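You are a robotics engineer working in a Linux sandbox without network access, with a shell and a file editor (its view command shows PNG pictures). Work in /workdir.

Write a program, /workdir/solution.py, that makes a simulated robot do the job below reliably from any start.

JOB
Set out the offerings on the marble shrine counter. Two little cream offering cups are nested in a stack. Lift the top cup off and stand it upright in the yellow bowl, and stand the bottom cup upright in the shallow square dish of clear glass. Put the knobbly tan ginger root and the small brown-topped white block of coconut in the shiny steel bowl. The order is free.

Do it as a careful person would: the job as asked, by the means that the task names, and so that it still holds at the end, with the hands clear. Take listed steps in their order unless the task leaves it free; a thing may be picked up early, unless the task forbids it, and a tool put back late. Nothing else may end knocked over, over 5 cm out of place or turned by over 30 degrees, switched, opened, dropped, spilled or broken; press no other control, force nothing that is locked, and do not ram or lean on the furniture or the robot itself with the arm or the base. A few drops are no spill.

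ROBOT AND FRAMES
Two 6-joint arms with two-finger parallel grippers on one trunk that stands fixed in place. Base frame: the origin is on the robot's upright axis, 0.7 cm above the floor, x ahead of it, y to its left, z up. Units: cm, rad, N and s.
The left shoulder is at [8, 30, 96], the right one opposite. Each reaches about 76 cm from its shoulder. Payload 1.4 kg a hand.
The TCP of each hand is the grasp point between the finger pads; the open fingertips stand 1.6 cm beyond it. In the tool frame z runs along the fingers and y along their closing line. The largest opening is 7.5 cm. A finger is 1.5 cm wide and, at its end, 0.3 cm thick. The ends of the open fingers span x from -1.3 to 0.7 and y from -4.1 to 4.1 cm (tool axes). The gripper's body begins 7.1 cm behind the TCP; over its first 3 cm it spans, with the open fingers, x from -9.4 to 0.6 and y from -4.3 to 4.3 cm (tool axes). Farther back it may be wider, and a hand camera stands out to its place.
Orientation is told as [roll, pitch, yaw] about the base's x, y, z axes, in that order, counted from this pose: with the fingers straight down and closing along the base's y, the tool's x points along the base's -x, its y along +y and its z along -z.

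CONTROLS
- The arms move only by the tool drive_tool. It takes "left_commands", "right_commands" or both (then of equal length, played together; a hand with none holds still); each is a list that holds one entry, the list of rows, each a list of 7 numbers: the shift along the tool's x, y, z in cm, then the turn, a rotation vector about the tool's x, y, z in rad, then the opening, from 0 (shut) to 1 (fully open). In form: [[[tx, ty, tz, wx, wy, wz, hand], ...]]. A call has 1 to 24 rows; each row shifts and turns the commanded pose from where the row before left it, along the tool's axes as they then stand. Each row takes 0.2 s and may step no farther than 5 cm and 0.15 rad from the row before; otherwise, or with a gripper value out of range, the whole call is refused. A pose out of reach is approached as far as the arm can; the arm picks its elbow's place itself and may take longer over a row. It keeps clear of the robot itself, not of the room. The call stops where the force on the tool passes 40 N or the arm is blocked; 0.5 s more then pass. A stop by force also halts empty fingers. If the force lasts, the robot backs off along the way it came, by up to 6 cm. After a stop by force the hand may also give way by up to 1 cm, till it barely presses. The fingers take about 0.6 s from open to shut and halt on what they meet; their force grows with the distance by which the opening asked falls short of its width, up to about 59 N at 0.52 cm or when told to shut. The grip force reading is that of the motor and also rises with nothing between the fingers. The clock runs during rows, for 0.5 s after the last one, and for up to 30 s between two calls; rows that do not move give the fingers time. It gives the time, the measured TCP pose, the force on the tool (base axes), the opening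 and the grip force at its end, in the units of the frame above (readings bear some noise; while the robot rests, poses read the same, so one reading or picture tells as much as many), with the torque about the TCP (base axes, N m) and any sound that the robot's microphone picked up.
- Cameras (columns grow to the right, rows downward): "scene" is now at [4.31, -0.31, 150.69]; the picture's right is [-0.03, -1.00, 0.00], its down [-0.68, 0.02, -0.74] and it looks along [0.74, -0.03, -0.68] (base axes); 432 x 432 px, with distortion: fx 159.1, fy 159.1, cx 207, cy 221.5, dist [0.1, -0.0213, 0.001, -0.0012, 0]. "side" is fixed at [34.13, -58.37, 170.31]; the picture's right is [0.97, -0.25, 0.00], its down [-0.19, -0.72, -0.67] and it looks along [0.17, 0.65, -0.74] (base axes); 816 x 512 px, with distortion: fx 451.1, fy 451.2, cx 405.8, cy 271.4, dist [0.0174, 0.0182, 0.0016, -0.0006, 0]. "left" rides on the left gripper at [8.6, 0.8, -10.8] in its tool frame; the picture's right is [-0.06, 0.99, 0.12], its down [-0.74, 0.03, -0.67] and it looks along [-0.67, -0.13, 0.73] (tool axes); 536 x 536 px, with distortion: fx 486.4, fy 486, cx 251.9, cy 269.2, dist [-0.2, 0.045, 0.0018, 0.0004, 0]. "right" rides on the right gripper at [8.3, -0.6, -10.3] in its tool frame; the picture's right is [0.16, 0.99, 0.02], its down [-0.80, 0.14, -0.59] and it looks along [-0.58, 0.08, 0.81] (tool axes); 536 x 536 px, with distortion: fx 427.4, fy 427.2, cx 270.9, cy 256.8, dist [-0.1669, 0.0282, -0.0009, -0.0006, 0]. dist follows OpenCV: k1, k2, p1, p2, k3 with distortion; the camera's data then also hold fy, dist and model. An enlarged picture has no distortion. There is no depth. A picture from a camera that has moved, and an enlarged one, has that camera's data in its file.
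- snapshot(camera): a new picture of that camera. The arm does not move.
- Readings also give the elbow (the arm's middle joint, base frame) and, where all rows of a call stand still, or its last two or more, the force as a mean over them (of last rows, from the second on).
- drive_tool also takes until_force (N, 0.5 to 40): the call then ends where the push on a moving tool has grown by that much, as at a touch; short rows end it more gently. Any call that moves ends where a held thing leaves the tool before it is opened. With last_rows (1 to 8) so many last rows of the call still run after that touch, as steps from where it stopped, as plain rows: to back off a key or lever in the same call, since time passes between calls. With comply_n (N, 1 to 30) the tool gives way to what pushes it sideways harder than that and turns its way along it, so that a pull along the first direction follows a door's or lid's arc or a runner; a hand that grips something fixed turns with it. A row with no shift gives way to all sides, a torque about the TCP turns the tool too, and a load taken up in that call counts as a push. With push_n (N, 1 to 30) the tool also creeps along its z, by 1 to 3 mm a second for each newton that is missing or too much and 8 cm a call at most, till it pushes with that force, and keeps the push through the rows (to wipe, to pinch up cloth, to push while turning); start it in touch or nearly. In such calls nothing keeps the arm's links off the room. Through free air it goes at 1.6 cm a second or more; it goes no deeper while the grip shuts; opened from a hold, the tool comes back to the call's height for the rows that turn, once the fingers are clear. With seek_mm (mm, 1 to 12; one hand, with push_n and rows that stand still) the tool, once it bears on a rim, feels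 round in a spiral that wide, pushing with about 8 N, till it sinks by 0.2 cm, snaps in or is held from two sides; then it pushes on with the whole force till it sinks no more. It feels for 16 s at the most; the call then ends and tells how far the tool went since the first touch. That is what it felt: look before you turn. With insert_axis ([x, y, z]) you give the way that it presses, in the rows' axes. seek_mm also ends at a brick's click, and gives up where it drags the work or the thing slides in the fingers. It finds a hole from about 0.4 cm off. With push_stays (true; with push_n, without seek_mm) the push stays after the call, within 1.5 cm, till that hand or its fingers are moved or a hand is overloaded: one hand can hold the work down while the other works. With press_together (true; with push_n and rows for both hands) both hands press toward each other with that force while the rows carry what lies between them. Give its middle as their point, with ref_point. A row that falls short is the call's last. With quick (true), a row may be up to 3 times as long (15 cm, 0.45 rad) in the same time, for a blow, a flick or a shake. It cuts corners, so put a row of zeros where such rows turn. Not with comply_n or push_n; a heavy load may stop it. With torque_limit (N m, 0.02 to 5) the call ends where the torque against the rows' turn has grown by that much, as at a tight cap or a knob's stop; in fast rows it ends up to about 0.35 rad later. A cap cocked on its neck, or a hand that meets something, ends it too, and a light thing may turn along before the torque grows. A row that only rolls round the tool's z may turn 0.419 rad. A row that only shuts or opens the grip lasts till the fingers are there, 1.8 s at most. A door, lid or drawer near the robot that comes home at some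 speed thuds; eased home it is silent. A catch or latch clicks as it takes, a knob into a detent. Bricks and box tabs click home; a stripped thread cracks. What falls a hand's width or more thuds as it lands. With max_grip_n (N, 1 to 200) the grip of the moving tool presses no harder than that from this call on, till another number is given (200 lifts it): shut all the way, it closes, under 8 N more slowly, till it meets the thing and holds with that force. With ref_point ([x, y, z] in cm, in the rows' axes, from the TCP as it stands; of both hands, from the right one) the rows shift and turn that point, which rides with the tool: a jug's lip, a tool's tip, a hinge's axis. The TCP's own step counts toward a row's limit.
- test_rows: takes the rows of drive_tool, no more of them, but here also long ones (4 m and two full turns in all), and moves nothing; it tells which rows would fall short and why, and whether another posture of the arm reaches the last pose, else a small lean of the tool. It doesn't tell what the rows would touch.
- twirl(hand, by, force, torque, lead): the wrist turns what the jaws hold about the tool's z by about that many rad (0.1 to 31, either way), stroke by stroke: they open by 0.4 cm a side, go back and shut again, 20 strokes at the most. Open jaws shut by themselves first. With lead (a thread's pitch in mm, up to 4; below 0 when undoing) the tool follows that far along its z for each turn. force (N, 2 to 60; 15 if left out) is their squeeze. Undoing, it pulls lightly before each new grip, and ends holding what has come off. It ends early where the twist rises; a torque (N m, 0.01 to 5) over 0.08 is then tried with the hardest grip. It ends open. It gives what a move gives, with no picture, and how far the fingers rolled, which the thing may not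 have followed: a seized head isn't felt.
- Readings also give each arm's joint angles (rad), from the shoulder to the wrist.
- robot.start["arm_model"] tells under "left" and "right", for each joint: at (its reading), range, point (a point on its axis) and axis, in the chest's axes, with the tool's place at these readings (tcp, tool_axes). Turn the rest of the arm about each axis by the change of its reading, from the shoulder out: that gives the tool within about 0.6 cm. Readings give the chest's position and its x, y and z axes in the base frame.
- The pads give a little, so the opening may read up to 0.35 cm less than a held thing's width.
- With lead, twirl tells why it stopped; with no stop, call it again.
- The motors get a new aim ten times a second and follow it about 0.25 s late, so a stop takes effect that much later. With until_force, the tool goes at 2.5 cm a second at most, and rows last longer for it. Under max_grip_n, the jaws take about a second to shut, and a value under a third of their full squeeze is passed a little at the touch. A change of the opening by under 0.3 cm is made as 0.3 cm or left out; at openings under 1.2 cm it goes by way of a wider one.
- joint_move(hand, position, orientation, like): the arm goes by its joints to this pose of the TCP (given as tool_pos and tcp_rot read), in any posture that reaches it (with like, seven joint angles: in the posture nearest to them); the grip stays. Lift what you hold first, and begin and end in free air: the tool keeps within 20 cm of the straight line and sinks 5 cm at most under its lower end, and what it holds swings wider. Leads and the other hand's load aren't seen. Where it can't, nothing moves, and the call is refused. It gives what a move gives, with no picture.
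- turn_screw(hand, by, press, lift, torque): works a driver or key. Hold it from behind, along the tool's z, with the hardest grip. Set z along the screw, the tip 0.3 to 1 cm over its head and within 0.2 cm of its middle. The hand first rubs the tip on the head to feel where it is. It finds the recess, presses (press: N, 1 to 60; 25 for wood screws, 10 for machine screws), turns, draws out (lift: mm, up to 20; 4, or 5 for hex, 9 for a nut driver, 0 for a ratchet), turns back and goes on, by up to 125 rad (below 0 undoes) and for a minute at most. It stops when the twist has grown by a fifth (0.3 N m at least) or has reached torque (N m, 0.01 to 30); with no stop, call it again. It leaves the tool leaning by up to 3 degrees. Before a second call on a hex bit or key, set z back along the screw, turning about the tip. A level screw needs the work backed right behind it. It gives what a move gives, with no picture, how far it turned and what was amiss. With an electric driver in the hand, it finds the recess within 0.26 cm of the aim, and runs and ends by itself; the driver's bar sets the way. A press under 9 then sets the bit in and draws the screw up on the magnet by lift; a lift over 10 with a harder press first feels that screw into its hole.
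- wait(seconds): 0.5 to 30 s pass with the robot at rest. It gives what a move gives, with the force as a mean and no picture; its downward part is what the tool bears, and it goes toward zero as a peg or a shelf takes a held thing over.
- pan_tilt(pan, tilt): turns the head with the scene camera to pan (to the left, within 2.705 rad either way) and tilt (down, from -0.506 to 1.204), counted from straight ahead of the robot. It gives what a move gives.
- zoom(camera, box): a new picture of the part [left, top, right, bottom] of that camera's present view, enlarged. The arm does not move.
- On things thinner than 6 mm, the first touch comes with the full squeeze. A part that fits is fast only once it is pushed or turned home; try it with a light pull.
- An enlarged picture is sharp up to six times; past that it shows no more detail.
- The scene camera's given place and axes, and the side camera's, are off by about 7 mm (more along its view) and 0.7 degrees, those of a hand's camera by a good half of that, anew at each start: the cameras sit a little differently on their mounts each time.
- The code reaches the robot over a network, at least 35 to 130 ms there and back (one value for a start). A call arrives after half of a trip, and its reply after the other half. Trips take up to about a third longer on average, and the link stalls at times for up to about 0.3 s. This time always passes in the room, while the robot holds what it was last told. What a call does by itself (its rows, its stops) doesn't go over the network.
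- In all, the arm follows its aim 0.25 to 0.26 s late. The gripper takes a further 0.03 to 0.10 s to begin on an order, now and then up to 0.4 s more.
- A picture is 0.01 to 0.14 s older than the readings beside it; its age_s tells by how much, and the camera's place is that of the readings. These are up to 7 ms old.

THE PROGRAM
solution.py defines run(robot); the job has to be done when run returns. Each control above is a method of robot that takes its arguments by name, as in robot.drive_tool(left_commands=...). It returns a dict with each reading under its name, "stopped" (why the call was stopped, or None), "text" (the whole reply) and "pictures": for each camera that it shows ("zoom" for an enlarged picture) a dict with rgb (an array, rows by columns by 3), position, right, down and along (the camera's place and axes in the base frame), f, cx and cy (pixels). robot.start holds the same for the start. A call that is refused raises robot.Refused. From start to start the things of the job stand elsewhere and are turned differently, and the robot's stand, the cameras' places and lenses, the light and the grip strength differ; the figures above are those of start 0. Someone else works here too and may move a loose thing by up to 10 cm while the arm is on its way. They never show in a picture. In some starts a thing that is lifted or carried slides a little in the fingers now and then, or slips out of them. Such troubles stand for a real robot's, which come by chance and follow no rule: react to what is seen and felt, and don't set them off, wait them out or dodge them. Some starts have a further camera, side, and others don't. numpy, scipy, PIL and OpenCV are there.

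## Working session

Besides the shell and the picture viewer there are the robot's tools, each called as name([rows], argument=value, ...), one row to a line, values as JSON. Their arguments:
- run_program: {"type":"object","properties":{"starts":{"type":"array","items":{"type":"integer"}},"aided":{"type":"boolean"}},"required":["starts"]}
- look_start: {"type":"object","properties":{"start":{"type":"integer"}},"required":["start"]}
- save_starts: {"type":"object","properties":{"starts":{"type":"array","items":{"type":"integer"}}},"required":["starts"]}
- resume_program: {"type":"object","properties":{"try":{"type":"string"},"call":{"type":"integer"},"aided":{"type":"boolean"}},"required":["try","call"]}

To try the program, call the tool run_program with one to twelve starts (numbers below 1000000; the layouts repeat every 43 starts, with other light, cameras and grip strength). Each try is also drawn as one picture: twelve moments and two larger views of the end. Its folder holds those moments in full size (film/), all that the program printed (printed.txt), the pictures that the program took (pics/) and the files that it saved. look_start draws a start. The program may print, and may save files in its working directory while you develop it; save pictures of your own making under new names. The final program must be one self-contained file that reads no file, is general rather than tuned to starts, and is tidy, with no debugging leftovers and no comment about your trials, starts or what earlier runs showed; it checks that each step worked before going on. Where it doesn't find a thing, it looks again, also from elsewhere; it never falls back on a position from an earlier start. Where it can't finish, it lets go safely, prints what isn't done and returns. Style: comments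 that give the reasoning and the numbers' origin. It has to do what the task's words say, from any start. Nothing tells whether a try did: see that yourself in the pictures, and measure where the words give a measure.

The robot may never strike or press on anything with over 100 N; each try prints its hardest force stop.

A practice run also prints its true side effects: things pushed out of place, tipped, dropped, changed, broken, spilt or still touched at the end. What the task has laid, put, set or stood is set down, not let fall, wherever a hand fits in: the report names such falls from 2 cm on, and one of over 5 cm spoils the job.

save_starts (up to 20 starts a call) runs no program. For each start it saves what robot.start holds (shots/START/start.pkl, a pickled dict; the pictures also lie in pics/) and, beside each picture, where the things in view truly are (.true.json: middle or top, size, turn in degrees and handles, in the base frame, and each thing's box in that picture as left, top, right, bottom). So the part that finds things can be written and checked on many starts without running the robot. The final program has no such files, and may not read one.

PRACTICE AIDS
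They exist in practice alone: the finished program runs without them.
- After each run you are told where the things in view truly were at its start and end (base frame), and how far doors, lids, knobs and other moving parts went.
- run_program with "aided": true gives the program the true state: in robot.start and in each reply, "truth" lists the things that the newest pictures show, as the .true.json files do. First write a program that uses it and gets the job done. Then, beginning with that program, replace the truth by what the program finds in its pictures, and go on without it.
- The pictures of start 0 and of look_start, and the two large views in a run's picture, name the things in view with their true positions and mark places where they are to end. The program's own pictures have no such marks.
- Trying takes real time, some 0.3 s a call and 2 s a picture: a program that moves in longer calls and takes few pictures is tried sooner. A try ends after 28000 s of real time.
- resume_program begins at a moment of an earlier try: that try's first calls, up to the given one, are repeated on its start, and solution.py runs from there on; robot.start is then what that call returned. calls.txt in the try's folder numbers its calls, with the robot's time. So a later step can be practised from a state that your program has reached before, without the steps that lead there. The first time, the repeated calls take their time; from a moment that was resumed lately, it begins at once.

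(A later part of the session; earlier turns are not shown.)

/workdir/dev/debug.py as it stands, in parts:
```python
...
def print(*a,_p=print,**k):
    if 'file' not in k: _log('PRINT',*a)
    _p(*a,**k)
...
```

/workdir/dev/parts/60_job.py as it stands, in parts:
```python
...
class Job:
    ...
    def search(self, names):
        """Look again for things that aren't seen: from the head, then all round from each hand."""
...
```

```bash
cd /workdir/runs/042_start102; ls *.jpg | head -20; cat /workdir/dev/debug.py | head -150; sed -n '/def settle/,/def photo/p' /workdir/dev/parts/40_arm.py
```

```text
h010.jpg
h013.jpg
h018.jpg
h033.jpg
h045.jpg
h048.jpg
h051.jpg
h054.jpg
h056.jpg
h058.jpg
h076.jpg
h079.jpg
h085.jpg
h088.jpg
h090.jpg
h092.jpg
h109.jpg
h112.jpg
h117.jpg
h120.jpg


# ===== development wrappers (not part of the final program)
import pickle as _pk, time as _tm, traceback as _tb
np.set_printoptions(precision=2,suppress=True,linewidth=200)
_NM={'offering cup':'cup','yellow dish':'yellow','glass ashtray':'glass','fresh ginger root':'ginger','weighing bowl':'steel','dried coconut piece':'coconut'}
_G={'t':0,'n':0,'calls':0,'J':[],'tiles':[]}
def _log(*a):
    with open('log.txt','a') as f: print(f"{_G['calls']:3d} {_G['t']:6.1f}",*[f'{x:.2f}' if isinstance(x,(float,np.floating)) else x for x in a],file=f)
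def _draw(pic,things,tag,flip=True,hidden=None):
    im=np.clip(pic.rgb,0,255).astype(np.uint8)[...,::-1].copy()
    if hidden is not None: cv2.drawContours(im,cv2.findContours(hidden.astype(np.uint8),1,1)[0],-1,(255,128,0),1)
    for th in things:
        p,t,v=th.shape.outline(th.inward(pic.position)[None])
        for u in pic.project(th.outward(p[0][v[0]])): cv2.circle(im,tuple(int(x) for x in np.round(u).clip(-999,9999)),1,(0,0,255),-1)
    if flip: im=im[::-1,::-1].copy()
    cv2.putText(im,f"{_G['calls']} {tag}",(4,22),0,.7,(0,255,255),2);cv2.imwrite(f"{'h' if flip else 's'}{_G['calls']:03d}.jpg",im)
def _wrap(cls,name,after):
    if not hasattr(cls,name): return
    f=getattr(cls,name)
    def g(self,*a,**k):
        t0=_tm.process_time();r=f(self,*a,**k);_G['dt']=_tm.process_time()-t0;after(self,r,*a,**k);return r
    setattr(cls,name,g)
def _ori(R): return f'yaw {bearing(R[:,2])/DEGREE:.0f} tilt {np.arccos(-R[2,2])/DEGREE:.0f}'
def _lean(th): return np.arccos(np.clip(th.axes[2,2],-1,1))/DEGREE
def _cups(): return [(*t['centre'],t.get('tilt',0)) for n,t in _G['truth'].items() if n[:3]=='cup']
_wrap(Job,'__init__',lambda s,r,*a:_G.update(job=s))
def _td(s,r,p,*a):
    if _G['truth']: s.robot.snapshot(camera=s.hand)
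    _log('  touch',s.pose()[0]-p,_cups())
_wrap(Arm,'touch_down',_td)
def _fit(s,r,th,*a,**k):
    _G['fit']=(s,r,th)
    if k.get('soft')==4: _log('   part',r.score,f"z {r.middle[2]-_G['job'].scene.things['bottom cup'].middle[2]:.2f} lean {_lean(r):.0f}",_cups())
_wrap(Edges,'fit',_fit)
_wrap(Chart,'locate',lambda s,r,*a:_G.update(loc=r is not None))
def _look(s,r,*a):
    _log('  look',s.hand[0],'reg' if _G['loc'] else 'NOREG',s.shift,s.wrist_error[3:]/DEGREE,*(['held',s.held.middle,f'lean {_lean(s.load()):.0f}',s.held.score] if s.held else []))
    _draw(r.picture,[s.load()] if s.held else [],'look')
_wrap(Arm,'look',_look)
_c=Job.confirm
def _confirm(s,arm,name,*a,**k):
    try: return _c(s,arm,name,*a,**k)
    finally:
        E,r,th=_G['fit'];r=r if 'pos' not in _G or E.picture.position is not _G['pos'] else Thing(r.kind,r.place,r.axes,1,-1.);_G['pos']=E.picture.position;_log('  confirm',name,r.score,r.place-th.place);_draw(E.picture,[r]+([arm.load()] if arm.held else []),f'{name} {r.score:.2f}')
Job.confirm=_confirm
_wrap(Arm,'settle',lambda s,r,j,*a,**k:_log('  settle',s.pose()[0]-s.pose_at(j)[0],'trim',(s.trim*1e3).round().astype(int),'F',s.reply[s.hand+'_ft_force']))
_wrap(Arm,'grip',lambda s,r,o,*a:_log('  grip',float(o),'->',s.width(),s.reply[s.hand+'_finger_force']))
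_wrap(Arm,'drive',lambda s,r,st,*a,**k:_G['J'].append((s.hand,len(st),s.aim,s.sense,s.trim,s.measured())))
_wrap(Planner,'transfer',lambda s,r,th,*a,**k:_log('transfer',s.arm.hand,th.kind,f"reach {length((th.place-s.arm.base)*LEVEL)-2:.0f}",*([r[0],'grasp',r[1].cost,_ori(r[1].axes),r[1].width] if r[1] else ['none']),f"{_G['dt']:.1f}s"))
_wrap(Survey,'__init__',lambda s,r,*a:_G.update(survey=s))
def _upd(s,r,*a,tag='survey',**k):
    _log(tag,*([f'z {s.counter.z:.1f} {s.counter.front:.0f}-{s.counter.back:.0f}'] if a else []),*[f'|{n[:3]} '+('MISSING' if n in s.missing else f'{t.place[0]:.1f},{t.place[1]:.1f} {t.score:.2f}'+'H'*int(s.is_home(n))+('' if t.upright else f' L{_lean(t):.0f}/{bearing(t.axes[:,2])/DEGREE:.0f}')) for n,t in s.things.items()],f"{_G['dt']:.1f}s")
    if tag=='survey' and _G['truth']: _log('  truth',*[f"|{n[:4]} {t['centre'][0]},{t['centre'][1]} y{t['yaw']:.0f} t{t.get('tilt',0)}" for n,t in _G['truth'].items()])
    _draw(_G['survey'].view,s.known()+s.ornaments,'',False,_G['survey'].hidden)
_wrap(Scene,'review',_upd);_wrap(Scene,'glance',lambda s,r,*a,**k:_upd(s,r,tag='  glance'))
_wrap(Job,'landing',lambda s,r,*a:_log('  landing',r.cost,_ori(r.axes),'fall',r.fall,'total',(r.position+r.axes@a[0].held.middle-r.spot)[2]-a[0].held.shape.height/2,f"{_G['dt']:.1f}s"))
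def _tiles(s,r,*a,**k):
    _pk.dump(dict(tiles=[(p.rgb.astype(np.uint8),p.position,p.axes,p.focal,p.centre) for p in r],counter=(s.counter.z,s.counter.yaw,s.counter.front,s.counter.back),
        things={n:(t.kind,t.place,t.axes,t.scale) for n,t in getattr(s,'things',{}).items()},truth=list(_G['truth'].values())),open(f"tiles{_G['calls']:03d}.pkl",'wb'))
_wrap(Scene,'enlargements',_tiles)
def _seek(s,r,sv,name):
    if sv.view.position[2]<140:
        _log('  handseek',name,name not in s.missing,s.things[name].place,s.things[name].score);_draw(sv.view,s.known(),'',False,sv.hidden)
_wrap(Scene,'seek',_seek)
class _Spy:
    def __init__(s,r): s._r=r;_G['truth']={}
    def __getattr__(s,n):
        f=getattr(s._r,n)
        if n in ('start','Refused'): return f
        def g(**k):
            r=f(**k);_G['calls']+=1;_G['t']=r.get('time_s',_G['t'])
            if r.get('stopped'): _log('STOPPED',r['stopped'])
            for key in r:
                if 'reach' in key or 'sound' in key or 'heard' in key: _log('NOTE',key,r[key])
            cups=[t for t in r.get('truth',[]) if t['name']=='offering cup']
            for t in r.get('truth',[]):
                if t['name'] in _NM:
                    key=_NM[t['name']]
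                    if key=='cup':
                        if len(cups)<2: continue
                        key+=str(cups.index(t))
                    o=_G['truth'].get(key)
                    if o and key in ('yellow','steel','glass') and length(np.subtract(o['centre'],t['centre']))>.35: _log('TRUTH moved',key,o['centre'],t['centre'])
                    _G['truth'][key]=t
            return r
        return g
_run=run
def print(*a,_p=print,**k):
    if 'file' not in k: _log('PRINT',*a)
    _p(*a,**k)
def run(robot):
    try: _run(_Spy(robot))
    except BaseException: _log(_tb.format_exc());raise
    finally: _pk.dump(_G['J'],open('joints.pkl','wb'));_log('end cpu',_tm.process_time(),'rss',__import__('resource').getrusage(0).ru_maxrss>>10)
    def settle(self, joints, tolerance=0.12, rounds=6):
        """Go slowly to these joint angles, and trim the command till the readings agree."""
        self.follow([joints], pace=1.0)
        for _ in range(rounds):
            if np.abs(self.pose_at(joints)[0] - self.pose()[0]).max() < tolerance:
                break
            error = (joints - self.measured()).clip(-0.03, 0.03)
            self.trim = (self.trim + 0.9 * error).clip(-0.04, 0.04)
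            if abs(self.trim[1]) == 0.04:  # more than sag and friction ask of the shoulder: the hand is blocked
                self.trim = np.zeros(6)
                return self.drive([(joints, self.sense)])
            self.drive([(joints, self.sense_toward(error))])

    def grip(self, opening):
        self.opening = float(np.clip(opening, 0, FULL_OPENING))
        self.drive([(self.aim, self.sense)] * 2)

    def take(self, thing, width):
        """Shut the fingers on a thing of about this width; False, with the fingers open, if it isn't there."""
        opening = self.opening
        self.grip(0)
        if abs(self.width() - width) > 1.2:
            self.grip(opening)
            return False
        held = thing.seen_from(*self.pose())
        self.held, self.held_width = held.moved(held.middle * (0, -1, 0)), self.width()  # the pads centre it
        return True

    def touch_down(self, position, axes, beyond):
        """Lower the load to this pose and up to `beyond` cm farther, till the hand stops following."""
        aims, heights = [self.aim], [self.pose()[0][2]]
        for rise in np.arange(0.6, -beyond - 0.01, -0.3):
            self.follow([self.nearest(position + rise * UP, axes)])
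            aims.append(self.aim)
            heights.append(self.pose()[0][2])
            # The arm yields about 0.25 cm a newton, so two steps in touch press with some 2 N.
            if rise < 0.1 and heights[-3] - heights[-1] < 0.25:
                return self.drive([(aims[-3], self.sense)])

    def release(self):
        """Let go by degrees, for pads that spring open can flick a light thing over."""
        self.held, width = None, self.width()
        for gap in (-0.2, 0.12, 0.45, RELEASE):  # the gripper takes no step under 0.3 cm
            self.grip(width + gap)

    def pause(self, seconds):
        self.reply = self.robot.wait(seconds=seconds)
        self.feel_load()

    def photo(self):
```

View /workdir/runs/042_start102/h033.jpg

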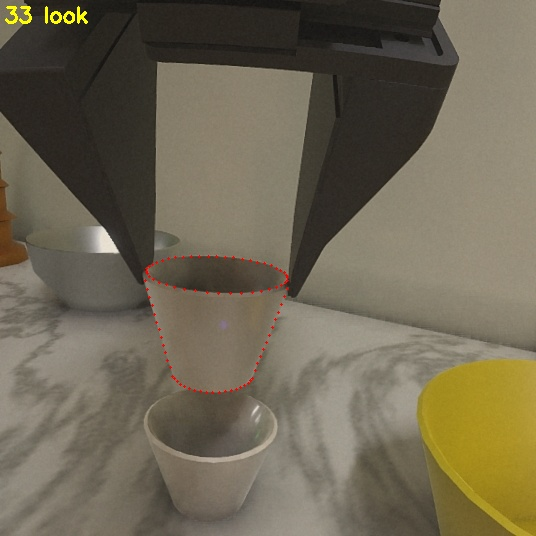

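```bash
cd /workdir/runs/042_start102; cat printed.txt | head -60; ls *.txt *.png *.json 2>/dev/null
```

```text
Moving the top cup: the load slipped out of the right hand.
Moving the bottom cup: there is no way to take the bottom cup.
Moving the top cup: the left hand can't set its load down there.
Moving the bottom cup: the load slipped out of the left hand.
Moving the bottom cup: the load slipped out of the left hand.
Moving the bottom cup: the load slipped out of the left hand.
Not done: the bottom cup isn't seen in the glass dish.
calls.txt
film.png
log.txt
printed.txt
```

```bash
cd /workdir/runs/042_start102; awk '$1>=284' log.txt | grep -v settle | cut -c1-190 | sed 's/|ste[^|]*//; s/|gla[^|]*//; s/|gin[^|]*//; s/|coc[^|]*//' | head -130
```

```text
284  476.8 survey |yel 60.4,-23.1 1.55 |top 59.4,17.9 1.41 |bot 60.0,27.9 1.38 17.9s
284  476.8   truth |cup0 59.2,28.0 y-34 t0 |yell 59.8,-23.1 y-92 t0 |cup1 58.6,17.9 y-58 t0 
284  476.8 transfer left cup reach 52 none 0.4s
284  476.8 transfer right cup reach 77 none 0.0s
284  476.8 transfer left cup reach 52 6.42 grasp 0.00 yaw -2 tilt 44 4.70 0.6s
286  501.0   look l reg [ 0.54  0.23 -0.82] [ 0.26 -1.07 -1.42]
286  501.0   confirm bottom cup 0.55 [-0.06 -0.05 -0.  ]
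287  501.0   glance |yel 60.4,-23.1 1.55 |top 59.4,17.9 1.41 |bot 60.0,27.9 0.55 0.3s
287  501.0 transfer left cup reach 52 6.42 grasp 0.00 yaw -2 tilt 42 4.70 0.6s
289  504.4   look l reg [ 0.53  0.26 -0.81] [ 0.2  -1.08 -1.46]
289  504.4   confirm bottom cup 0.73 [-0.01 -0.02 -0.  ]
292  507.0   look l reg [ 0.56  0.3  -0.76] [ 0.33 -1.07 -1.38]
292  507.0   confirm bottom cup 0.60 [0.01 0.01 0.01]
293  509.2   grip 0.00 -> 4.52 28.40
294  512.1 STOPPED stopped in row 5 (left hand): the held thing left the tool; the commanded pose is now the measured one
294  512.1 PRINT Moving the bottom cup: the load slipped out of the left hand.
301  518.6 survey |yel 60.4,-23.1 1.55 |top 59.4,17.9 1.41 |bot 59.9,29.8 1.38 L75/87 19.4s
301  518.6   truth |cup0 59.3,31.6 y-15 t76 |yell 59.8,-23.1 y-92 t0 |cup1 58.6,17.9 y-58 t0 
301  518.6 transfer left cup reach 53 19.95 grasp 1.12 yaw -13 tilt 70 4.70 0.5s
301  518.6 transfer right cup reach 70 6.04 grasp 1.63 yaw 38 tilt 66 4.70 0.6s
303  544.9   look r reg [ 1.04 -0.18 -0.92] [2.02 0.11 4.01]
303  544.9   confirm top cup 0.52 [-0.02 -0.03 -0.02]
304  544.9   glance |yel 60.4,-23.1 1.55 |top 59.4,17.8 0.52 |bot 59.9,29.8 1.38 L75/87 0.3s
304  544.9 transfer right cup reach 70 5.89 grasp 1.48 yaw 38 tilt 66 4.70 0.6s
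306  548.7   look r reg [ 1.12 -0.27 -1.03] [1.98 0.17 4.03]
306  548.7   confirm top cup 0.62 [ 0.05  0.   -0.01]
309  551.4   look r NOREG [ 1.12 -0.27 -1.01] [1.98 0.17 4.03]
309  551.4   confirm top cup 0.73 [-0.05  0.26  0.11]
310  553.4   grip 0.00 -> 4.63 26.50
312  555.1   look r reg [ 1.27 -0.45 -1.08] [2.19 0.04 4.06] held [1.45 0.12 1.54] lean 2 0.62
312  555.1   landing 5.46 yaw -8 tilt 60 fall 0.60 total 0.73 0.0s
314  559.8   look r reg [ 1.05 -0.36 -0.77] [1.72 0.53 4.63] held [1.42 0.07 1.48] lean 24 0.65
314  559.8   confirm yellow 0.80 [-0.08 -0.07 -0.04]
316  562.1   look r NOREG [ 1.05 -0.36 -0.73] [1.72 0.53 4.63] held [1.44 0.08 1.54] lean 7 0.68
316  562.1   confirm yellow 0.79 [0.27 0.31 0.05]
316  562.1   landing 5.44 yaw -7 tilt 57 fall 0.40 total 0.59 0.0s
323  569.0   touch [-0.11 -0.03 -0.27] [(59.3, 31.6, 95.8, 76), (60.1, -23.1, 96.9, 7)]
324  570.2   grip 4.40 -> 4.63 23.80
325  571.7   grip 4.72 -> 4.73 0.10
326  572.8   grip 5.05 -> 5.02 0.10
327  573.8   grip 5.60 -> 5.62 0.00
334  580.7 survey |yel 60.4,-23.1 1.52 |top 59.9,-22.8 1.51H |bot 59.9,29.8 1.38 L75/87 13.5s
334  580.7   truth |cup0 59.3,31.6 y-15 t76 |yell 59.8,-23.1 y-92 t0 |cup1 59.8,-23.0 y-108 t0 
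334  580.7 transfer left cup reach 52 2.52 grasp 0.97 yaw -6 tilt 19 4.70 0.2s
334  580.7 transfer right cup reach 79 none 0.0s
337  604.5   look l reg [ 0.74  0.25 -0.63] [ 0.45 -1.42 -1.47]
337  604.5   confirm bottom cup 0.77 [-0.03 -0.05  0.06]
338  604.5   glance |yel 60.4,-23.1 1.52 |top 59.9,-22.8 1.51H |bot 59.9,29.7 0.77 L75/85 0.3s
338  604.5 transfer left cup reach 52 2.55 grasp 0.99 yaw -8 tilt 23 4.70 0.2s
340  607.8   look l reg [ 0.6   0.39 -0.7 ] [ 0.25 -1.23 -1.78]
340  607.8   confirm bottom cup 0.73 [-0.01  0.01  0.06]
348  614.4   look l reg [ 0.61  0.41 -0.64] [ 0.23 -1.37 -1.65]
348  614.4   confirm bottom cup 0.73 [-0.03 -0.01  0.06]
349  616.6   grip 0.00 -> 4.55 25.80
350  619.4 STOPPED stopped in row 5 (left hand): the held thing left the tool; the commanded pose is now the measured one
350  619.4 PRINT Moving the bottom cup: the load slipped out of the left hand.
358  629.7 survey |yel 60.4,-23.1 1.53 |top 59.9,-22.8 1.51H |bot 61.3,30.5 1.39 19.8s
358  629.7   truth |cup0 60.5,30.6 y-32 t0 |yell 59.8,-23.1 y-92 t0 |cup1 59.8,-23.0 y-108 t0 
358  629.7 transfer left cup reach 53 none 0.3s
358  629.7 transfer right cup reach 80 none 0.0s
358  629.7 transfer left cup reach 53 6.41 grasp 0.00 yaw 1 tilt 42 4.70 0.5s
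360  656.3   look l reg [ 0.49  0.33 -0.77] [ 0.21 -1.05 -1.54]
360  656.3   confirm bottom cup 0.49 [-0.1  -0.04  0.02]
361  656.3   glance |yel 60.4,-23.1 1.53 |top 59.9,-22.8 1.51H |bot 61.2,30.5 0.49 0.3s
361  656.3 transfer left cup reach 53 6.42 grasp 0.00 yaw 1 tilt 44 4.70 0.6s
363  659.5   look l reg [ 0.52  0.42 -0.82] [ 0.23 -1.12 -1.48]
363  659.5   confirm bottom cup 0.67 [ 0.01 -0.01  0.01]
369  664.8   look l reg [ 0.55  0.39 -0.83] [ 0.24 -1.01 -1.5 ]
369  664.8   confirm bottom cup 0.56 [-0.08 -0.02  0.02]
370  667.0   grip 0.00 -> 4.52 28.10
371  670.3 STOPPED stopped in row 6 (left hand): the held thing left the tool; the commanded pose is now the measured one
371  670.3 PRINT Moving the bottom cup: the load slipped out of the left hand.
378  676.8 survey |yel 60.4,-23.1 1.53 |top 59.9,-22.8 1.51H |bot 61.5,33.4 1.36 L75/82 21.3s
378  676.8   truth |cup0 61.0,35.2 y-19 t75 |yell 59.8,-23.1 y-92 t0 |cup1 59.8,-23.0 y-108 t0 
378  676.8 PRINT Not done: the bottom cup isn't seen in the glass dish.
378  676.8 end cpu 250.68 rss 425
```

```bash
cd /workdir/runs; for d in */; do if [ -f $d/log.txt ]; then n=$(grep -c "held thing left" $d/log.txt); g=$(grep -c "grip 0.00" $d/log.txt); if [ $n -gt 0 ]; then echo "$d picks $g slips $n: $(grep -B3 'held thing left' $d/log.txt | grep -E 'grip 0.00|held thing' | sed 's/stopped in//; s/(.*//; s/STOPPED//' | tr -s ' ' | tr '\n' ';' | cut -c1-250) $(grep 'slipped' $d/log.txt | sed 's/.*Moving the //; s/:.*//' | tr '\n' ',')"; fi; fi; done; ls | wc -l
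```

```text
010_start3/ picks 1 slips 2:  28 43.2 row 7 ; 28 43.2 PRINT the right arm was stopped: row 7 ; 
013_start46/ picks 4 slips 1:  25 40.7 row 6 ; top cup,
019_start26/ picks 5 slips 1:  33 55.8 row 5 ; top cup,ginger,bottom cup,
022_start17/ picks 6 slips 2:  23 53.7 row 5 ;129 223.4 grip 0.00 -> 4.49 31.80;130 226.3 row 5 ; top cup,bottom cup,
023_start27/ picks 5 slips 1:  24 52.6 row 5 ; top cup,
023_start28/ picks 9 slips 1: 180 304.3 grip 0.00 -> 4.59 27.00;181 307.1 row 5 ; bottom cup,
033_start19/ picks 8 slips 2: 132 187.9 grip 0.00 -> 4.54 26.30;135 195.1 row 20 ;191 273.4 grip 0.00 -> 4.54 26.00;194 279.8 row 16 ; 135  195.1 setup the load slipped out of the left hand,194  279.8 setup the load slipped out of the right hand,
037_start54/ picks 5 slips 1:  19 44.6 grip 0.00 -> 4.48 28.20; 22 47.6 row 1 ; top cup,
038_start8/ picks 19 slips 1: 267 360.0 grip 0.00 -> 4.51 27.50;268 362.2 row 5 ; 268  362.2 setback the load slipped out of the right hand,
039_start116/ picks 20 slips 4: 122 186.9 grip 0.00 -> 4.54 27.10;125 193.2 row 12 ;206 317.9 grip 0.00 -> 4.54 27.60;207 320.8 row 5 ;223 348.8 grip 0.00 -> 4.47 26.60;226 354.8 row 10 ;358 534.6 grip 0.00 -> 4.66 27.70;359 537.7 row 5 ; bottom cup,207  320.8 setback the load slipped out of the right hand,bottom cup,359  537.7 setback the load slipped out of the right hand,
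039_start89/ picks 27 slips 1: 187 249.3 grip 0.00 -> 4.66 26.90;188 252.4 row 5 ; bottom cup,
041_start87/ picks 4 slips 1:  79 97.3 grip 0.00 -> 4.46 25.80; 80 99.3 row 2 ; 
042_start102/ picks 12 slips 4:  34 58.3 row 5 ;293 509.2 grip 0.00 -> 4.52 28.40;294 512.1 row 5 ;349 616.6 grip 0.00 -> 4.55 25.80;350 619.4 row 5 ;370 667.0 grip 0.00 -> 4.52 28.10;371 670.3 row 6 ; top cup,bottom cup,bottom cup,bottom cup,
042_start97/ picks 7 slips 1:  67 101.7 grip 0.00 -> 4.52 25.90; 70 106.7 row 7 ; bottom cup,
148
```

```bash
cd /workdir/runs; cat > /workdir/dev/sl.py <<'E'
import re,glob,numpy as np
for f in sorted(glob.glob('/workdir/runs/*/log.txt')):
    run=f.split('/')[-2]
    if int(run[:3])<15: continue
    name=None;hs=[];out=[]
    def flush():
        if len(hs)>1:
            a=np.array(hs);d=np.linalg.norm(a-a[0],axis=1).max()
            if d>.3: out.append(f'{name} {d:.2f}')
    for l in open(f):
        m=re.search(r'confirm (top cup|bottom cup|ginger|coconut)',l)
        if m: cand=m.group(1)
        if 'grip 0.00' in l:
            flush();hs=[];name=cand
        m=re.search(r'held \[(.*?)\]',l)
        if m: hs.append([float(x) for x in m.group(1).split()])
        if 'held thing left' in l: out.append(name+' OUT')
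    flush()
    if out: print(run,out)
E
python3 /workdir/dev/sl.py
```

```text
019_start26 ['top cup OUT', 'coconut 0.67']
020_start18 ['coconut 0.31']
020_start28 ['coconut 0.42']
022_start17 ['top cup OUT', 'ginger 0.31', 'bottom cup OUT']
023_start19 ['coconut 0.33']
023_start27 ['top cup OUT']
023_start28 ['coconut 0.34', 'bottom cup OUT']
031_start26 ['bottom cup 0.31', 'ginger 0.36']
031_start28 ['coconut 0.30']
033_start19 ['bottom cup OUT', 'bottom cup OUT']
037_start46 ['coconut 0.77']
037_start54 ['top cup OUT']
037_start63 ['coconut 0.31']
038_start8 ['bottom cup OUT']
039_start116 ['bottom cup OUT', 'bottom cup OUT', 'bottom cup OUT', 'bottom cup OUT']
039_start89 ['bottom cup OUT', 'bottom cup 0.63']
041_start87 ['top cup OUT']
042_start102 ['top cup OUT', 'top cup 0.45', 'bottom cup OUT', 'bottom cup OUT', 'bottom cup OUT']
042_start114 ['coconut 0.37']
042_start97 ['bottom cup OUT']
```

```bash
cd /workdir/dev; cp -r parts old/parts_run042; cat ed.py; cat parts/10_picture.py parts/20_shapes.py
```

```text
import os; os.chdir('/workdir/dev')
def sub(f,a,b):
    s=open(f).read(); assert s.count(a)==1,(f,a,s.count(a)); open(f,'w').write(s.replace(a,b))
def cut(f,a,z,b):
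    s=open(f).read(); assert s.count(a)==1,(f,a,s.count(a)); i=s.index(a); j=s.index(z,i+1) if z else len(s); open(f,'w').write(s[:i]+b+s[j:])
H,P,S,V,A,L,J=('parts/'+n for n in sorted(os.listdir('parts')))
# ------------------------------------------------------------------ pictures

class Picture:
    """An image with its camera. `axes` holds right, down and along as columns."""

    def __init__(self, rgb, position, axes, focal, centre, dist=None):
        self.rgb = np.asarray(rgb, np.float32)
        self.position = np.array(position, float)
        self.axes = np.array(axes, float)
        self.focal = np.array(focal, float)
        self.centre = np.array(centre, float)
        self.dist = np.zeros(5) if dist is None else np.array(dist, float)
        self.valid = np.ones(self.rgb.shape[:2], bool)

    @classmethod
    def of(cls, data):
        axes = np.column_stack([data["right"], data["down"], data["along"]])
        return cls(data["rgb"], data["position"], axes, [data["f"], data.get("fy", data["f"])],
                   [data["cx"], data["cy"]], data.get("dist"))

    def moved(self, position, axes):
        """The picture with its camera carried from a frame's own axes to where that frame stands."""
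        return Picture(self.rgb, position + axes @ self.position, axes @ self.axes,
                       self.focal, self.centre, self.dist)

    def halved(self):
        rgb = cv2.resize(self.rgb, None, fx=0.5, fy=0.5, interpolation=cv2.INTER_AREA)
        return Picture(rgb, self.position, self.axes, self.focal / 2, self.centre / 2 - 0.25, self.dist)

    def pixels(self):
        rows, columns = self.rgb.shape[:2]
        return np.stack(np.meshgrid(np.arange(columns), np.arange(rows)), -1).astype(float)

    def project(self, points):
        local = (points - self.position) @ self.axes
        depth = np.maximum(local[..., 2], 1e-3)
        x, y = local[..., 0] / depth, local[..., 1] / depth
        if self.dist.any():
            k1, k2, p1, p2, k3 = self.dist
            # The lens polynomial folds back far outside the image, so it is cut off there.
            r2 = np.minimum(x * x + y * y, 3.0)
            gain = 1 + r2 * (k1 + r2 * (k2 + r2 * k3))
            x, y = (x * gain + 2 * p1 * x * y + p2 * (r2 + 2 * x * x),
                    y * gain + 2 * p2 * x * y + p1 * (r2 + 2 * y * y))
        return np.stack([x, y], -1) * self.focal + self.centre

    def rays(self, uv):
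        xy = (np.asarray(uv, float) - self.centre) / self.focal
        if self.dist.any():
            xy = cv2.undistortPoints(xy.reshape(-1, 1, 2), np.eye(3), self.dist).reshape(xy.shape)
        return np.concatenate([xy, np.ones_like(xy[..., :1])], -1) @ self.axes.T

    def on_level(self, uv, z):
        """Where the rays through these pixels come down to the height z."""
        rays = self.rays(uv)
        return self.position + rays * (z - self.position[2]) / np.minimum(rays[..., 2:], -1e-3)


def top_view(pictures, middle, yaw, extent, scale):
    """Pictures from one place, redrawn as one that looks straight down.

    `yaw` is the heading of its upward direction; it spans `extent` cm about `middle`
    at `scale` pixels a cm. Level circles and squares keep their shape in it.
    """
    columns, rows = (int(e * scale) for e in extent)
    axes = np.column_stack([heading(yaw - np.pi / 2), -heading(yaw), -UP])
    local = (middle - pictures[0].position) @ axes
    view = Picture(np.zeros((rows, columns, 3)), pictures[0].position, axes, [local[2] * scale] * 2,
                   np.array([columns, rows]) / 2 - local[:2] * scale)
    points = view.on_level(view.pixels(), middle[2])
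    total = np.full((rows, columns), 1e-6, np.float32)
    for picture in pictures:
        uv = picture.project(points)
        border = np.minimum(uv, np.array(picture.rgb.shape[1::-1]) - 1 - uv).min(-1)
        weight = np.clip(border - 1, 0, 60).astype(np.float32) ** 2  # fade, so seams make no edges
        view.rgb += sample(picture.rgb, uv) * weight[..., None]
        view.valid &= sample(np.float32(~picture.valid), uv) == 0
        total += weight
    view.rgb /= total[..., None]
    view.valid &= total > 0.5
    return view


def hull_mask(picture, points):
    """The part of a picture that the convex hull of these points covers."""
    mask = np.zeros(picture.rgb.shape[:2], np.uint8)
    points = points[(points - picture.position) @ picture.axes[:, 2] > 0.5]
    if len(points) > 2:
        corners = picture.project(points).clip(-9e3, 9e3).round().astype(np.int32)
        cv2.fillConvexPoly(mask, cv2.convexHull(corners), 1)
    return mask > 0


def covered(picture, bodies):
    """The part of a picture that these things or arms cover."""
    mask = np.zeros(picture.rgb.shape[:2], bool)
    for body in bodies:
        mask |= body.mask(picture)
    return mask


def colours(rgb, marble):
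    """Colour classes as masks. They are told against the marble, so a colour cast cancels."""
    tint = np.log((blur(rgb, 1.2) + 3) / (np.median(rgb[marble], 0) + 3))
    red, green, blue = np.moveaxis(tint, -1, 0)
    dark = green < -0.75
    yellow = green - blue > np.maximum(0.45, 2.2 * (red - green))
    warm = (red - blue > 0.2) & (red - green > 0.06) & ~yellow
    brown = warm & (2 * (red - 2 * green + blue) - green > 0.47)  # redder and darker than tan
    return {"dark": dark & (red - blue < 0.25), "yellow": yellow, "warm": warm, "brown": brown,
            "tan": warm & ~brown, "plain": (np.abs(red - blue) < 0.3) & ~dark}


# -------------------------------------------------------------------- shapes

class Shape:
    """A round or square body, told by (radius, height) pairs in cm.

    wall: the outside, from foot to rim. hollow: the inside, from the axis out to the rim.
    rings: level edges seen all round from above. arcs: level edges seen on the near side only.
    spine: how much farther the body reaches along its x than its radius says.
    """

    def __init__(self, wall, hollow=(), rings=(), arcs=(), spine=0.0, square=False):
        self.wall = np.array(wall, float)
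        self.radius, self.height = self.wall[:, 0].max(), self.wall[-1, 1]
        self.top = np.array([*(hollow or [(0, self.height)]), (self.radius, self.height)], float)
        self.floor = self.top[0, 1]
        self.rings, self.arcs, self.spine, self.square = list(rings), list(arcs), spine, square

    def ring(self, radius, height, count=44):
        """Points on a level ring, and its outward normals there."""
        out = heading((np.arange(count) + 0.499) * 2 * np.pi / count)
        points = out / np.abs(out).max(1, keepdims=True) if self.square else out
        return points * (radius + self.spine, radius, 0) + height * UP, np.trunc(points) if self.square else out

    def surface(self):
        return np.vstack([self.ring(radius, height, 20)[0] for radius, height in self.wall])

    def depths(self):
        """Signed distance from the body by height (from -5 cm on) and radius, in half millimetres."""
        solid = np.zeros((1000, 400), np.uint8)
        section = np.vstack([(0, 0), self.wall, self.top[::-1]]) + (0, 5)
        cv2.fillPoly(solid, [np.round(section * 20).astype(np.int32)], 1)
        outside, inside = (cv2.distanceTransform(part, cv2.DIST_L2, 5) for part in (1 - solid, solid))
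        return (outside - inside) / 20

    def radii(self, points):
        x, y = np.maximum(np.abs(points[..., 0]) - self.spine, 0), np.abs(points[..., 1])
        return np.maximum(x, y) if self.square else np.sqrt(x * x + y * y)

    def outline(self, eyes):
        """Points, tangents and visibility of the edges seen from these eyes, in the body's frame."""
        flare = (self.wall[1, 0] - self.wall[0, 0]) / (self.wall[1, 1] - self.wall[0, 1])
        parts = []
        for radius, height in self.rings + self.arcs:
            edge, out = self.ring(radius, height)
            seen = ((eyes[:, None] - edge) * (out - flare * UP)).sum(-1) > 0
            if (radius, height) in self.rings:
                seen |= eyes[:, 2:] > height
            elif height < 0.2:  # the foot of a thing that has fallen over
                seen |= eyes[:, 2:] < 0
            parts.append((np.broadcast_to(edge, seen.shape + (3,)),
                          np.broadcast_to(np.cross(UP, out), seen.shape + (3,)), seen))
        if not self.square:
            parts += self.flanks(eyes)
        return [np.concatenate(column, 1) for column in zip(*parts)]

    def flanks(self, eyes):
        """The two lines on a round wall along which the sight lines graze it."""
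        heights = np.linspace(0.08, 0.92, 12) * self.height
        radii = np.interp(heights, self.wall[:, 1], self.wall[:, 0])
        flares = (np.interp(heights + 0.01, self.wall[:, 1], self.wall[:, 0]) - radii) / 0.01
        cosine = (radii + flares * (eyes[:, 2:] - heights)) / length(eyes[:, None, :2])
        parts = []
        for sign in (1, -1):
            out = heading(bearing(eyes)[:, None] + sign * np.arccos(cosine.clip(-1, 1)))
            parts.append((out * radii[:, None] + heights[:, None] * UP, out * flares[:, None] + UP,
                          np.abs(cosine) < 1))
        return parts


class Lumpy(Shape):
    """A body whose outline is that of a few overlapping ellipsoids, given as (centre, radii)."""

    def __init__(self, lumps, wall, spine):
        super().__init__(wall, spine=spine)
        self.lumps = np.array(lumps, float)
        ball = unit(np.column_stack(combinations(*[(-1.0, 0, 1)] * 3)))
        self.surface = np.vstack([centre + radii * ball for centre, radii in self.lumps])

    def outline(self, eyes):
        parts = []
        for index, (centre, radii) in enumerate(self.lumps):
            sight = (eyes - centre) / radii  # so scaled, the lump is a ball of radius 1
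            share = 1 / length(sight)[:, None, None]
            first = unit(np.cross(sight, UP + 0.01))[:, None]
            second = np.cross(unit(sight)[:, None], first)
            angles = np.arange(0, 2 * np.pi, 0.6 / radii.sum())[:, None]
            circle = np.cos(angles) * first + np.sin(angles) * second
            limb = centre + radii * (share ** 2 * sight[:, None] + np.sqrt(1 - share ** 2) * circle)
            seen = np.ones(limb.shape[:2], bool)
            for other, size in np.delete(self.lumps, index, 0):
                seen &= length(np.cross((limb - other) / size, unit((limb - eyes[:, None]) / size))) > 1
            parts.append((limb, (np.cos(angles) * second - np.sin(angles) * first) * radii, seen))
        return [np.concatenate(column, 1) for column in zip(*parts)]


SHAPES = {
    "cup": Shape([(1.41, 0), (2.4, 3.62)], rings=[(2.28, 3.6)], arcs=[(1.41, 0)]),
    "stack": Shape([(1.41, 0), (2.4, 3.62), (2.1, 3.63), (2.4, 4.82)],
                   rings=[(2.28, 4.8)], arcs=[(2.28, 3.62), (1.41, 0)]),
    "yellow": Shape([(3.42, 0), (5.98, 6.15)], hollow=[(0, 0.7), (2.8, 0.7), (5.3, 6.15)],
                    rings=[(5.93, 6.13)], arcs=[(3.35, 0)]),
    "steel": Shape([(3.4, 0), (4.65, 1.5), (6.1, 3.35), (6.45, 5.6)],
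                   hollow=[(0, 0.7), (3.2, 0.7), (5.5, 3.4), (6.0, 5.6)], rings=[(6.5, 5.6)], arcs=[(3.4, 0.1)]),
    "glass": Shape([(6.0, 0), (6.0, 2.7)], hollow=[(0, 1.2), (4.6, 1.2), (4.7, 2.7)],
                   rings=[(5.92, 2.52), (4.65, 2.45), (5.95, 0.08)], square=True),
    "coconut": Shape([(1.42, 0), (1.42, 1.6)], rings=[(1.43, 1.5)], arcs=[(1.33, 1.15), (1.3, 0.15)],
                     spine=0.62, square=True),
    "ginger": Lumpy([[(0, 0, 1.1), (2.92, 1.23, 1.09)], [(1.09, 1.17, 0.8), (0.92, 0.92, 0.68)],
                     [(-1.43, -1.12, 0.73), (0.67, 0.67, 0.54)]], [(1.2, 0), (1.7, 0.9), (0.5, 2.2)], spine=1.3),
    "pagoda": Shape([(6.0, 0), (0.5, 40)]),
    "censer": Shape([(4.2, 0), (7.2, 4.5), (8.0, 9.1)]),
}

# How a thing may come to rest: turned from its usual stand about its x and y, in degrees.
# A cup lies on its cone's side; the ginger can stand on edge, propped on a knob.
RESTS = {"cup": [(0, 0), (0, 75), (180, 0)], "coconut": [(0, 0), (90, 0), (0, 90), (180, 0)],
         "ginger": [(0, 0), (71, 0), (-71, 0), (116, 0), (-116, 0), (180, 0)]}

# Each kind's colour class, the share of its area that should have it, and the least outline score
# that counts from the head: midway between what the thing itself and what bare veins can give.
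LOOKS = {"cup": ("plain", 0.3, 0.4), "stack": ("plain", 0.6, 0.37), "yellow": ("yellow", 0.6, 0.4),
         "steel": ("plain", 0.5, 0.38), "glass": ("plain", 0.6, 0.36), "coconut": ("brown", 0.3, 0.44),
         "ginger": ("tan", 0.5, 0.5)}


class Thing:
    """A shape whose foot is at `place`; `score` tells how well it matched its picture."""

    def __init__(self, kind, place, axes=np.eye(3), scale=1.0, score=0.0):
        self.kind, self.shape, self.score = kind, SHAPES[kind], score
        self.place, self.axes, self.scale = np.array(place, float), axes, scale
        self.middle = self.at_height(self.shape.height / 2)
        self.surface = self.outward(self.shape.surface)
        self.upright = axes[2, 2] > 0.9

    @classmethod
    def resting(cls, kind, spot, yaw, rest, scale=1.0):
        """A thing that rests on this spot in one of its RESTS."""
        thing = cls(kind, spot, turn(yaw * UP) @ turn(np.radians([*rest, 0])), scale)
        return thing.moved(spot - (*thing.middle[:2], thing.surface[:, 2].min()))

    def outward(self, points):
        """Points of the shape's frame in the frame that the thing stands in."""
        return self.place + self.scale * points @ self.axes.T

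    def inward(self, points):
        return (points - self.place) @ self.axes / self.scale

    def at_height(self, height):
        return self.outward(height * UP)

    def rim(self, radius=None):
        return self.outward(self.shape.ring(radius or self.shape.wall[-1, 0], self.shape.height)[0])

    def moved(self, position, axes=np.eye(3)):
        return Thing(self.kind, position + axes @ self.place, axes @ self.axes, self.scale, self.score)

    def levelled(self, z):
        """The thing as it comes to stand if it is let go over the height z."""
        upright = Rotation.align_vectors([UP], [self.axes[:, 2]])[0].as_matrix() @ self.axes
        return Thing(self.kind, [*self.middle[:2], z], upright, self.scale, self.score)

    def seen_from(self, position, axes):
        return self.moved(-position @ axes, axes.T)

    def outline(self, eye):
        """Points and tangents of the edges that are seen from this eye."""
        points, tangents, visible = self.shape.outline(self.inward(eye)[None])
        return self.outward(points[visible]), tangents[visible] @ self.axes.T

    def mask(self, picture):
        return hull_mask(picture, self.surface)

    def distance(self, points):
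        """Signed distance of points from the body; far points read too near, but still far."""
        local = self.inward(points)
        rows = (20 * local[..., 2] + 100.5).astype(int).clip(0, 999)
        columns = (20 * self.shape.radii(local) + 0.5).astype(int).clip(0, 399)
        return self.shape.depths[rows, columns] * self.scale

    def top_under(self, points):
        """Height of the upright body's upper surface under these points; its foot's beside it."""
        radii = self.shape.radii(self.inward(points))
        return self.place[2] + self.scale * np.interp(radii, *self.shape.top.T, right=0)


# ------------------------------------------------------------ outline fitting

def climb(score, start, spread, rounds=8, count=120):
    """Maximise score(vectors) near `start` by drawing samples about the best so far."""
    random = np.random.default_rng(0)
    best, middle, spread = np.array(start, float), np.array(start, float), np.array(spread, float)
    for _ in range(rounds):
        tries = np.vstack([best, middle, middle + spread * random.standard_normal((count, len(best)))])
        scores = score(tries)
        order = np.argsort(-scores)[:8]
        best = tries[order[0]]
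        middle = (best + tries[order[:4]].mean(0)) / 2
        spread = 0.35 * spread + 0.5 * np.sqrt(((tries[order] - middle) ** 2).mean(0))
    return best, float(scores[order[0]])


class Edges:
    """Which way the edges of a picture run, whatever their contrast.

    The field is the colour structure tensor over the edge energy near by, so that the faint rim
    of a cream cup on marble counts about as much as a strong edge, and veins average out to 0.
    """

    def __init__(self, picture, hidden, least=0.4):
        self.picture, self.hidden = picture, hidden
        self.least = least  # hidden stretches are excused, but this share of an outline always counts
        self.fields = {}

    def field(self, soft, hue_only=False):
        """The two tensor terms and whether a pixel is seen, blurred by `soft` pixels."""
        key = soft, hue_only
        if key not in self.fields:
            self.fields[key] = blur(self.field(0, hue_only), soft) if soft else self.tensor(hue_only)
        return self.fields[key]

    def tensor(self, hue_only):
        sigma = 1.8 if hue_only else 1.0
        image = blur(np.log(self.picture.rgb + 20), sigma)
        if hue_only:
            image -= image.mean(-1, keepdims=True)
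        gx, gy = (cv2.Sobel(image, -1, *order, scale=1 / 8) for order in ((1, 0), (0, 1)))
        energy = (gx * gx + gy * gy).sum(-1)
        grain = 2 * np.percentile(energy[self.picture.valid], 30) + 1e-9
        norm = energy / 2 + blur(energy, 3 * sigma) + grain
        field = np.dstack([(gx * gx - gy * gy).sum(-1), 2 * (gx * gy).sum(-1), norm]) / norm[..., None]
        return field * ~grow(self.hidden, 4)[..., None]

    def shows(self, thing, others=()):
        """Whether enough of the thing's place is in view, past these others, to tell that it is gone."""
        area = thing.mask(self.picture)
        return (area & ~self.hidden & ~covered(self.picture, others)).sum() > 0.7 * area.sum()

    def support(self, points, tangents, visible, soft=0.8, hue_only=False):
        """Mean agreement (about 0 by chance, about 1 at best) of 3-D curves with the edges."""
        uv = self.picture.project(points)
        u, v = np.moveaxis(unit(self.picture.project(points + 0.01 * tangents) - uv), -1, 0)
        a, b, seen = np.moveaxis(sample(self.field(soft, hue_only), uv), -1, 0)
        agreement = ((a * (v * v - u * u) - 2 * b * u * v) * visible).sum(-1)
        return agreement / (np.maximum((seen * visible).sum(-1), self.least * visible.sum(-1)) + 1e-6)

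    def fit(self, thing, shift=(0.3, 0.3, 0), twist=(0, 0, 0), size=0.0, soft=2.5):
        """The thing moved to match best. The numbers say how far it may be off, in cm, rad and share."""
        spread = np.array([*shift, *twist, size], float)
        # The ginger's dark rings would pass for its outline, but they have its hue.
        hue_only = thing.kind == "ginger"

        def changed(changes):
            turns = turn(changes[:, 3:6])
            places = thing.middle + changes[:, :3] + turns @ (thing.place - thing.middle)
            return places, turns @ thing.axes, thing.scale + changes[:, 6:]

        def scores(changes, softness):
            places, axes, scales = changed(changes)
            eyes = np.einsum("ni,nij->nj", self.picture.position - places, axes) / scales
            points, tangents, visible = thing.shape.outline(eyes)
            frames = axes.transpose(0, 2, 1) * scales[..., None]
            stray = ((changes / np.maximum(spread, 1e-6)) ** 2).sum(1)
            return self.support(points @ frames + places[:, None], tangents @ frames, visible,
                                softness, hue_only) - 0.004 * stray

        count = 30 * np.count_nonzero(spread)
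        change, _ = climb(lambda changes: scores(changes, soft), np.zeros(7), spread, count=count)
        change, score = climb(lambda changes: scores(changes, 1.0), change, 0.2 * spread, 6, count)
        places, axes, scales = changed(change[None])
        return Thing(thing.kind, places[0], axes[0], scales[0, 0], score)
```

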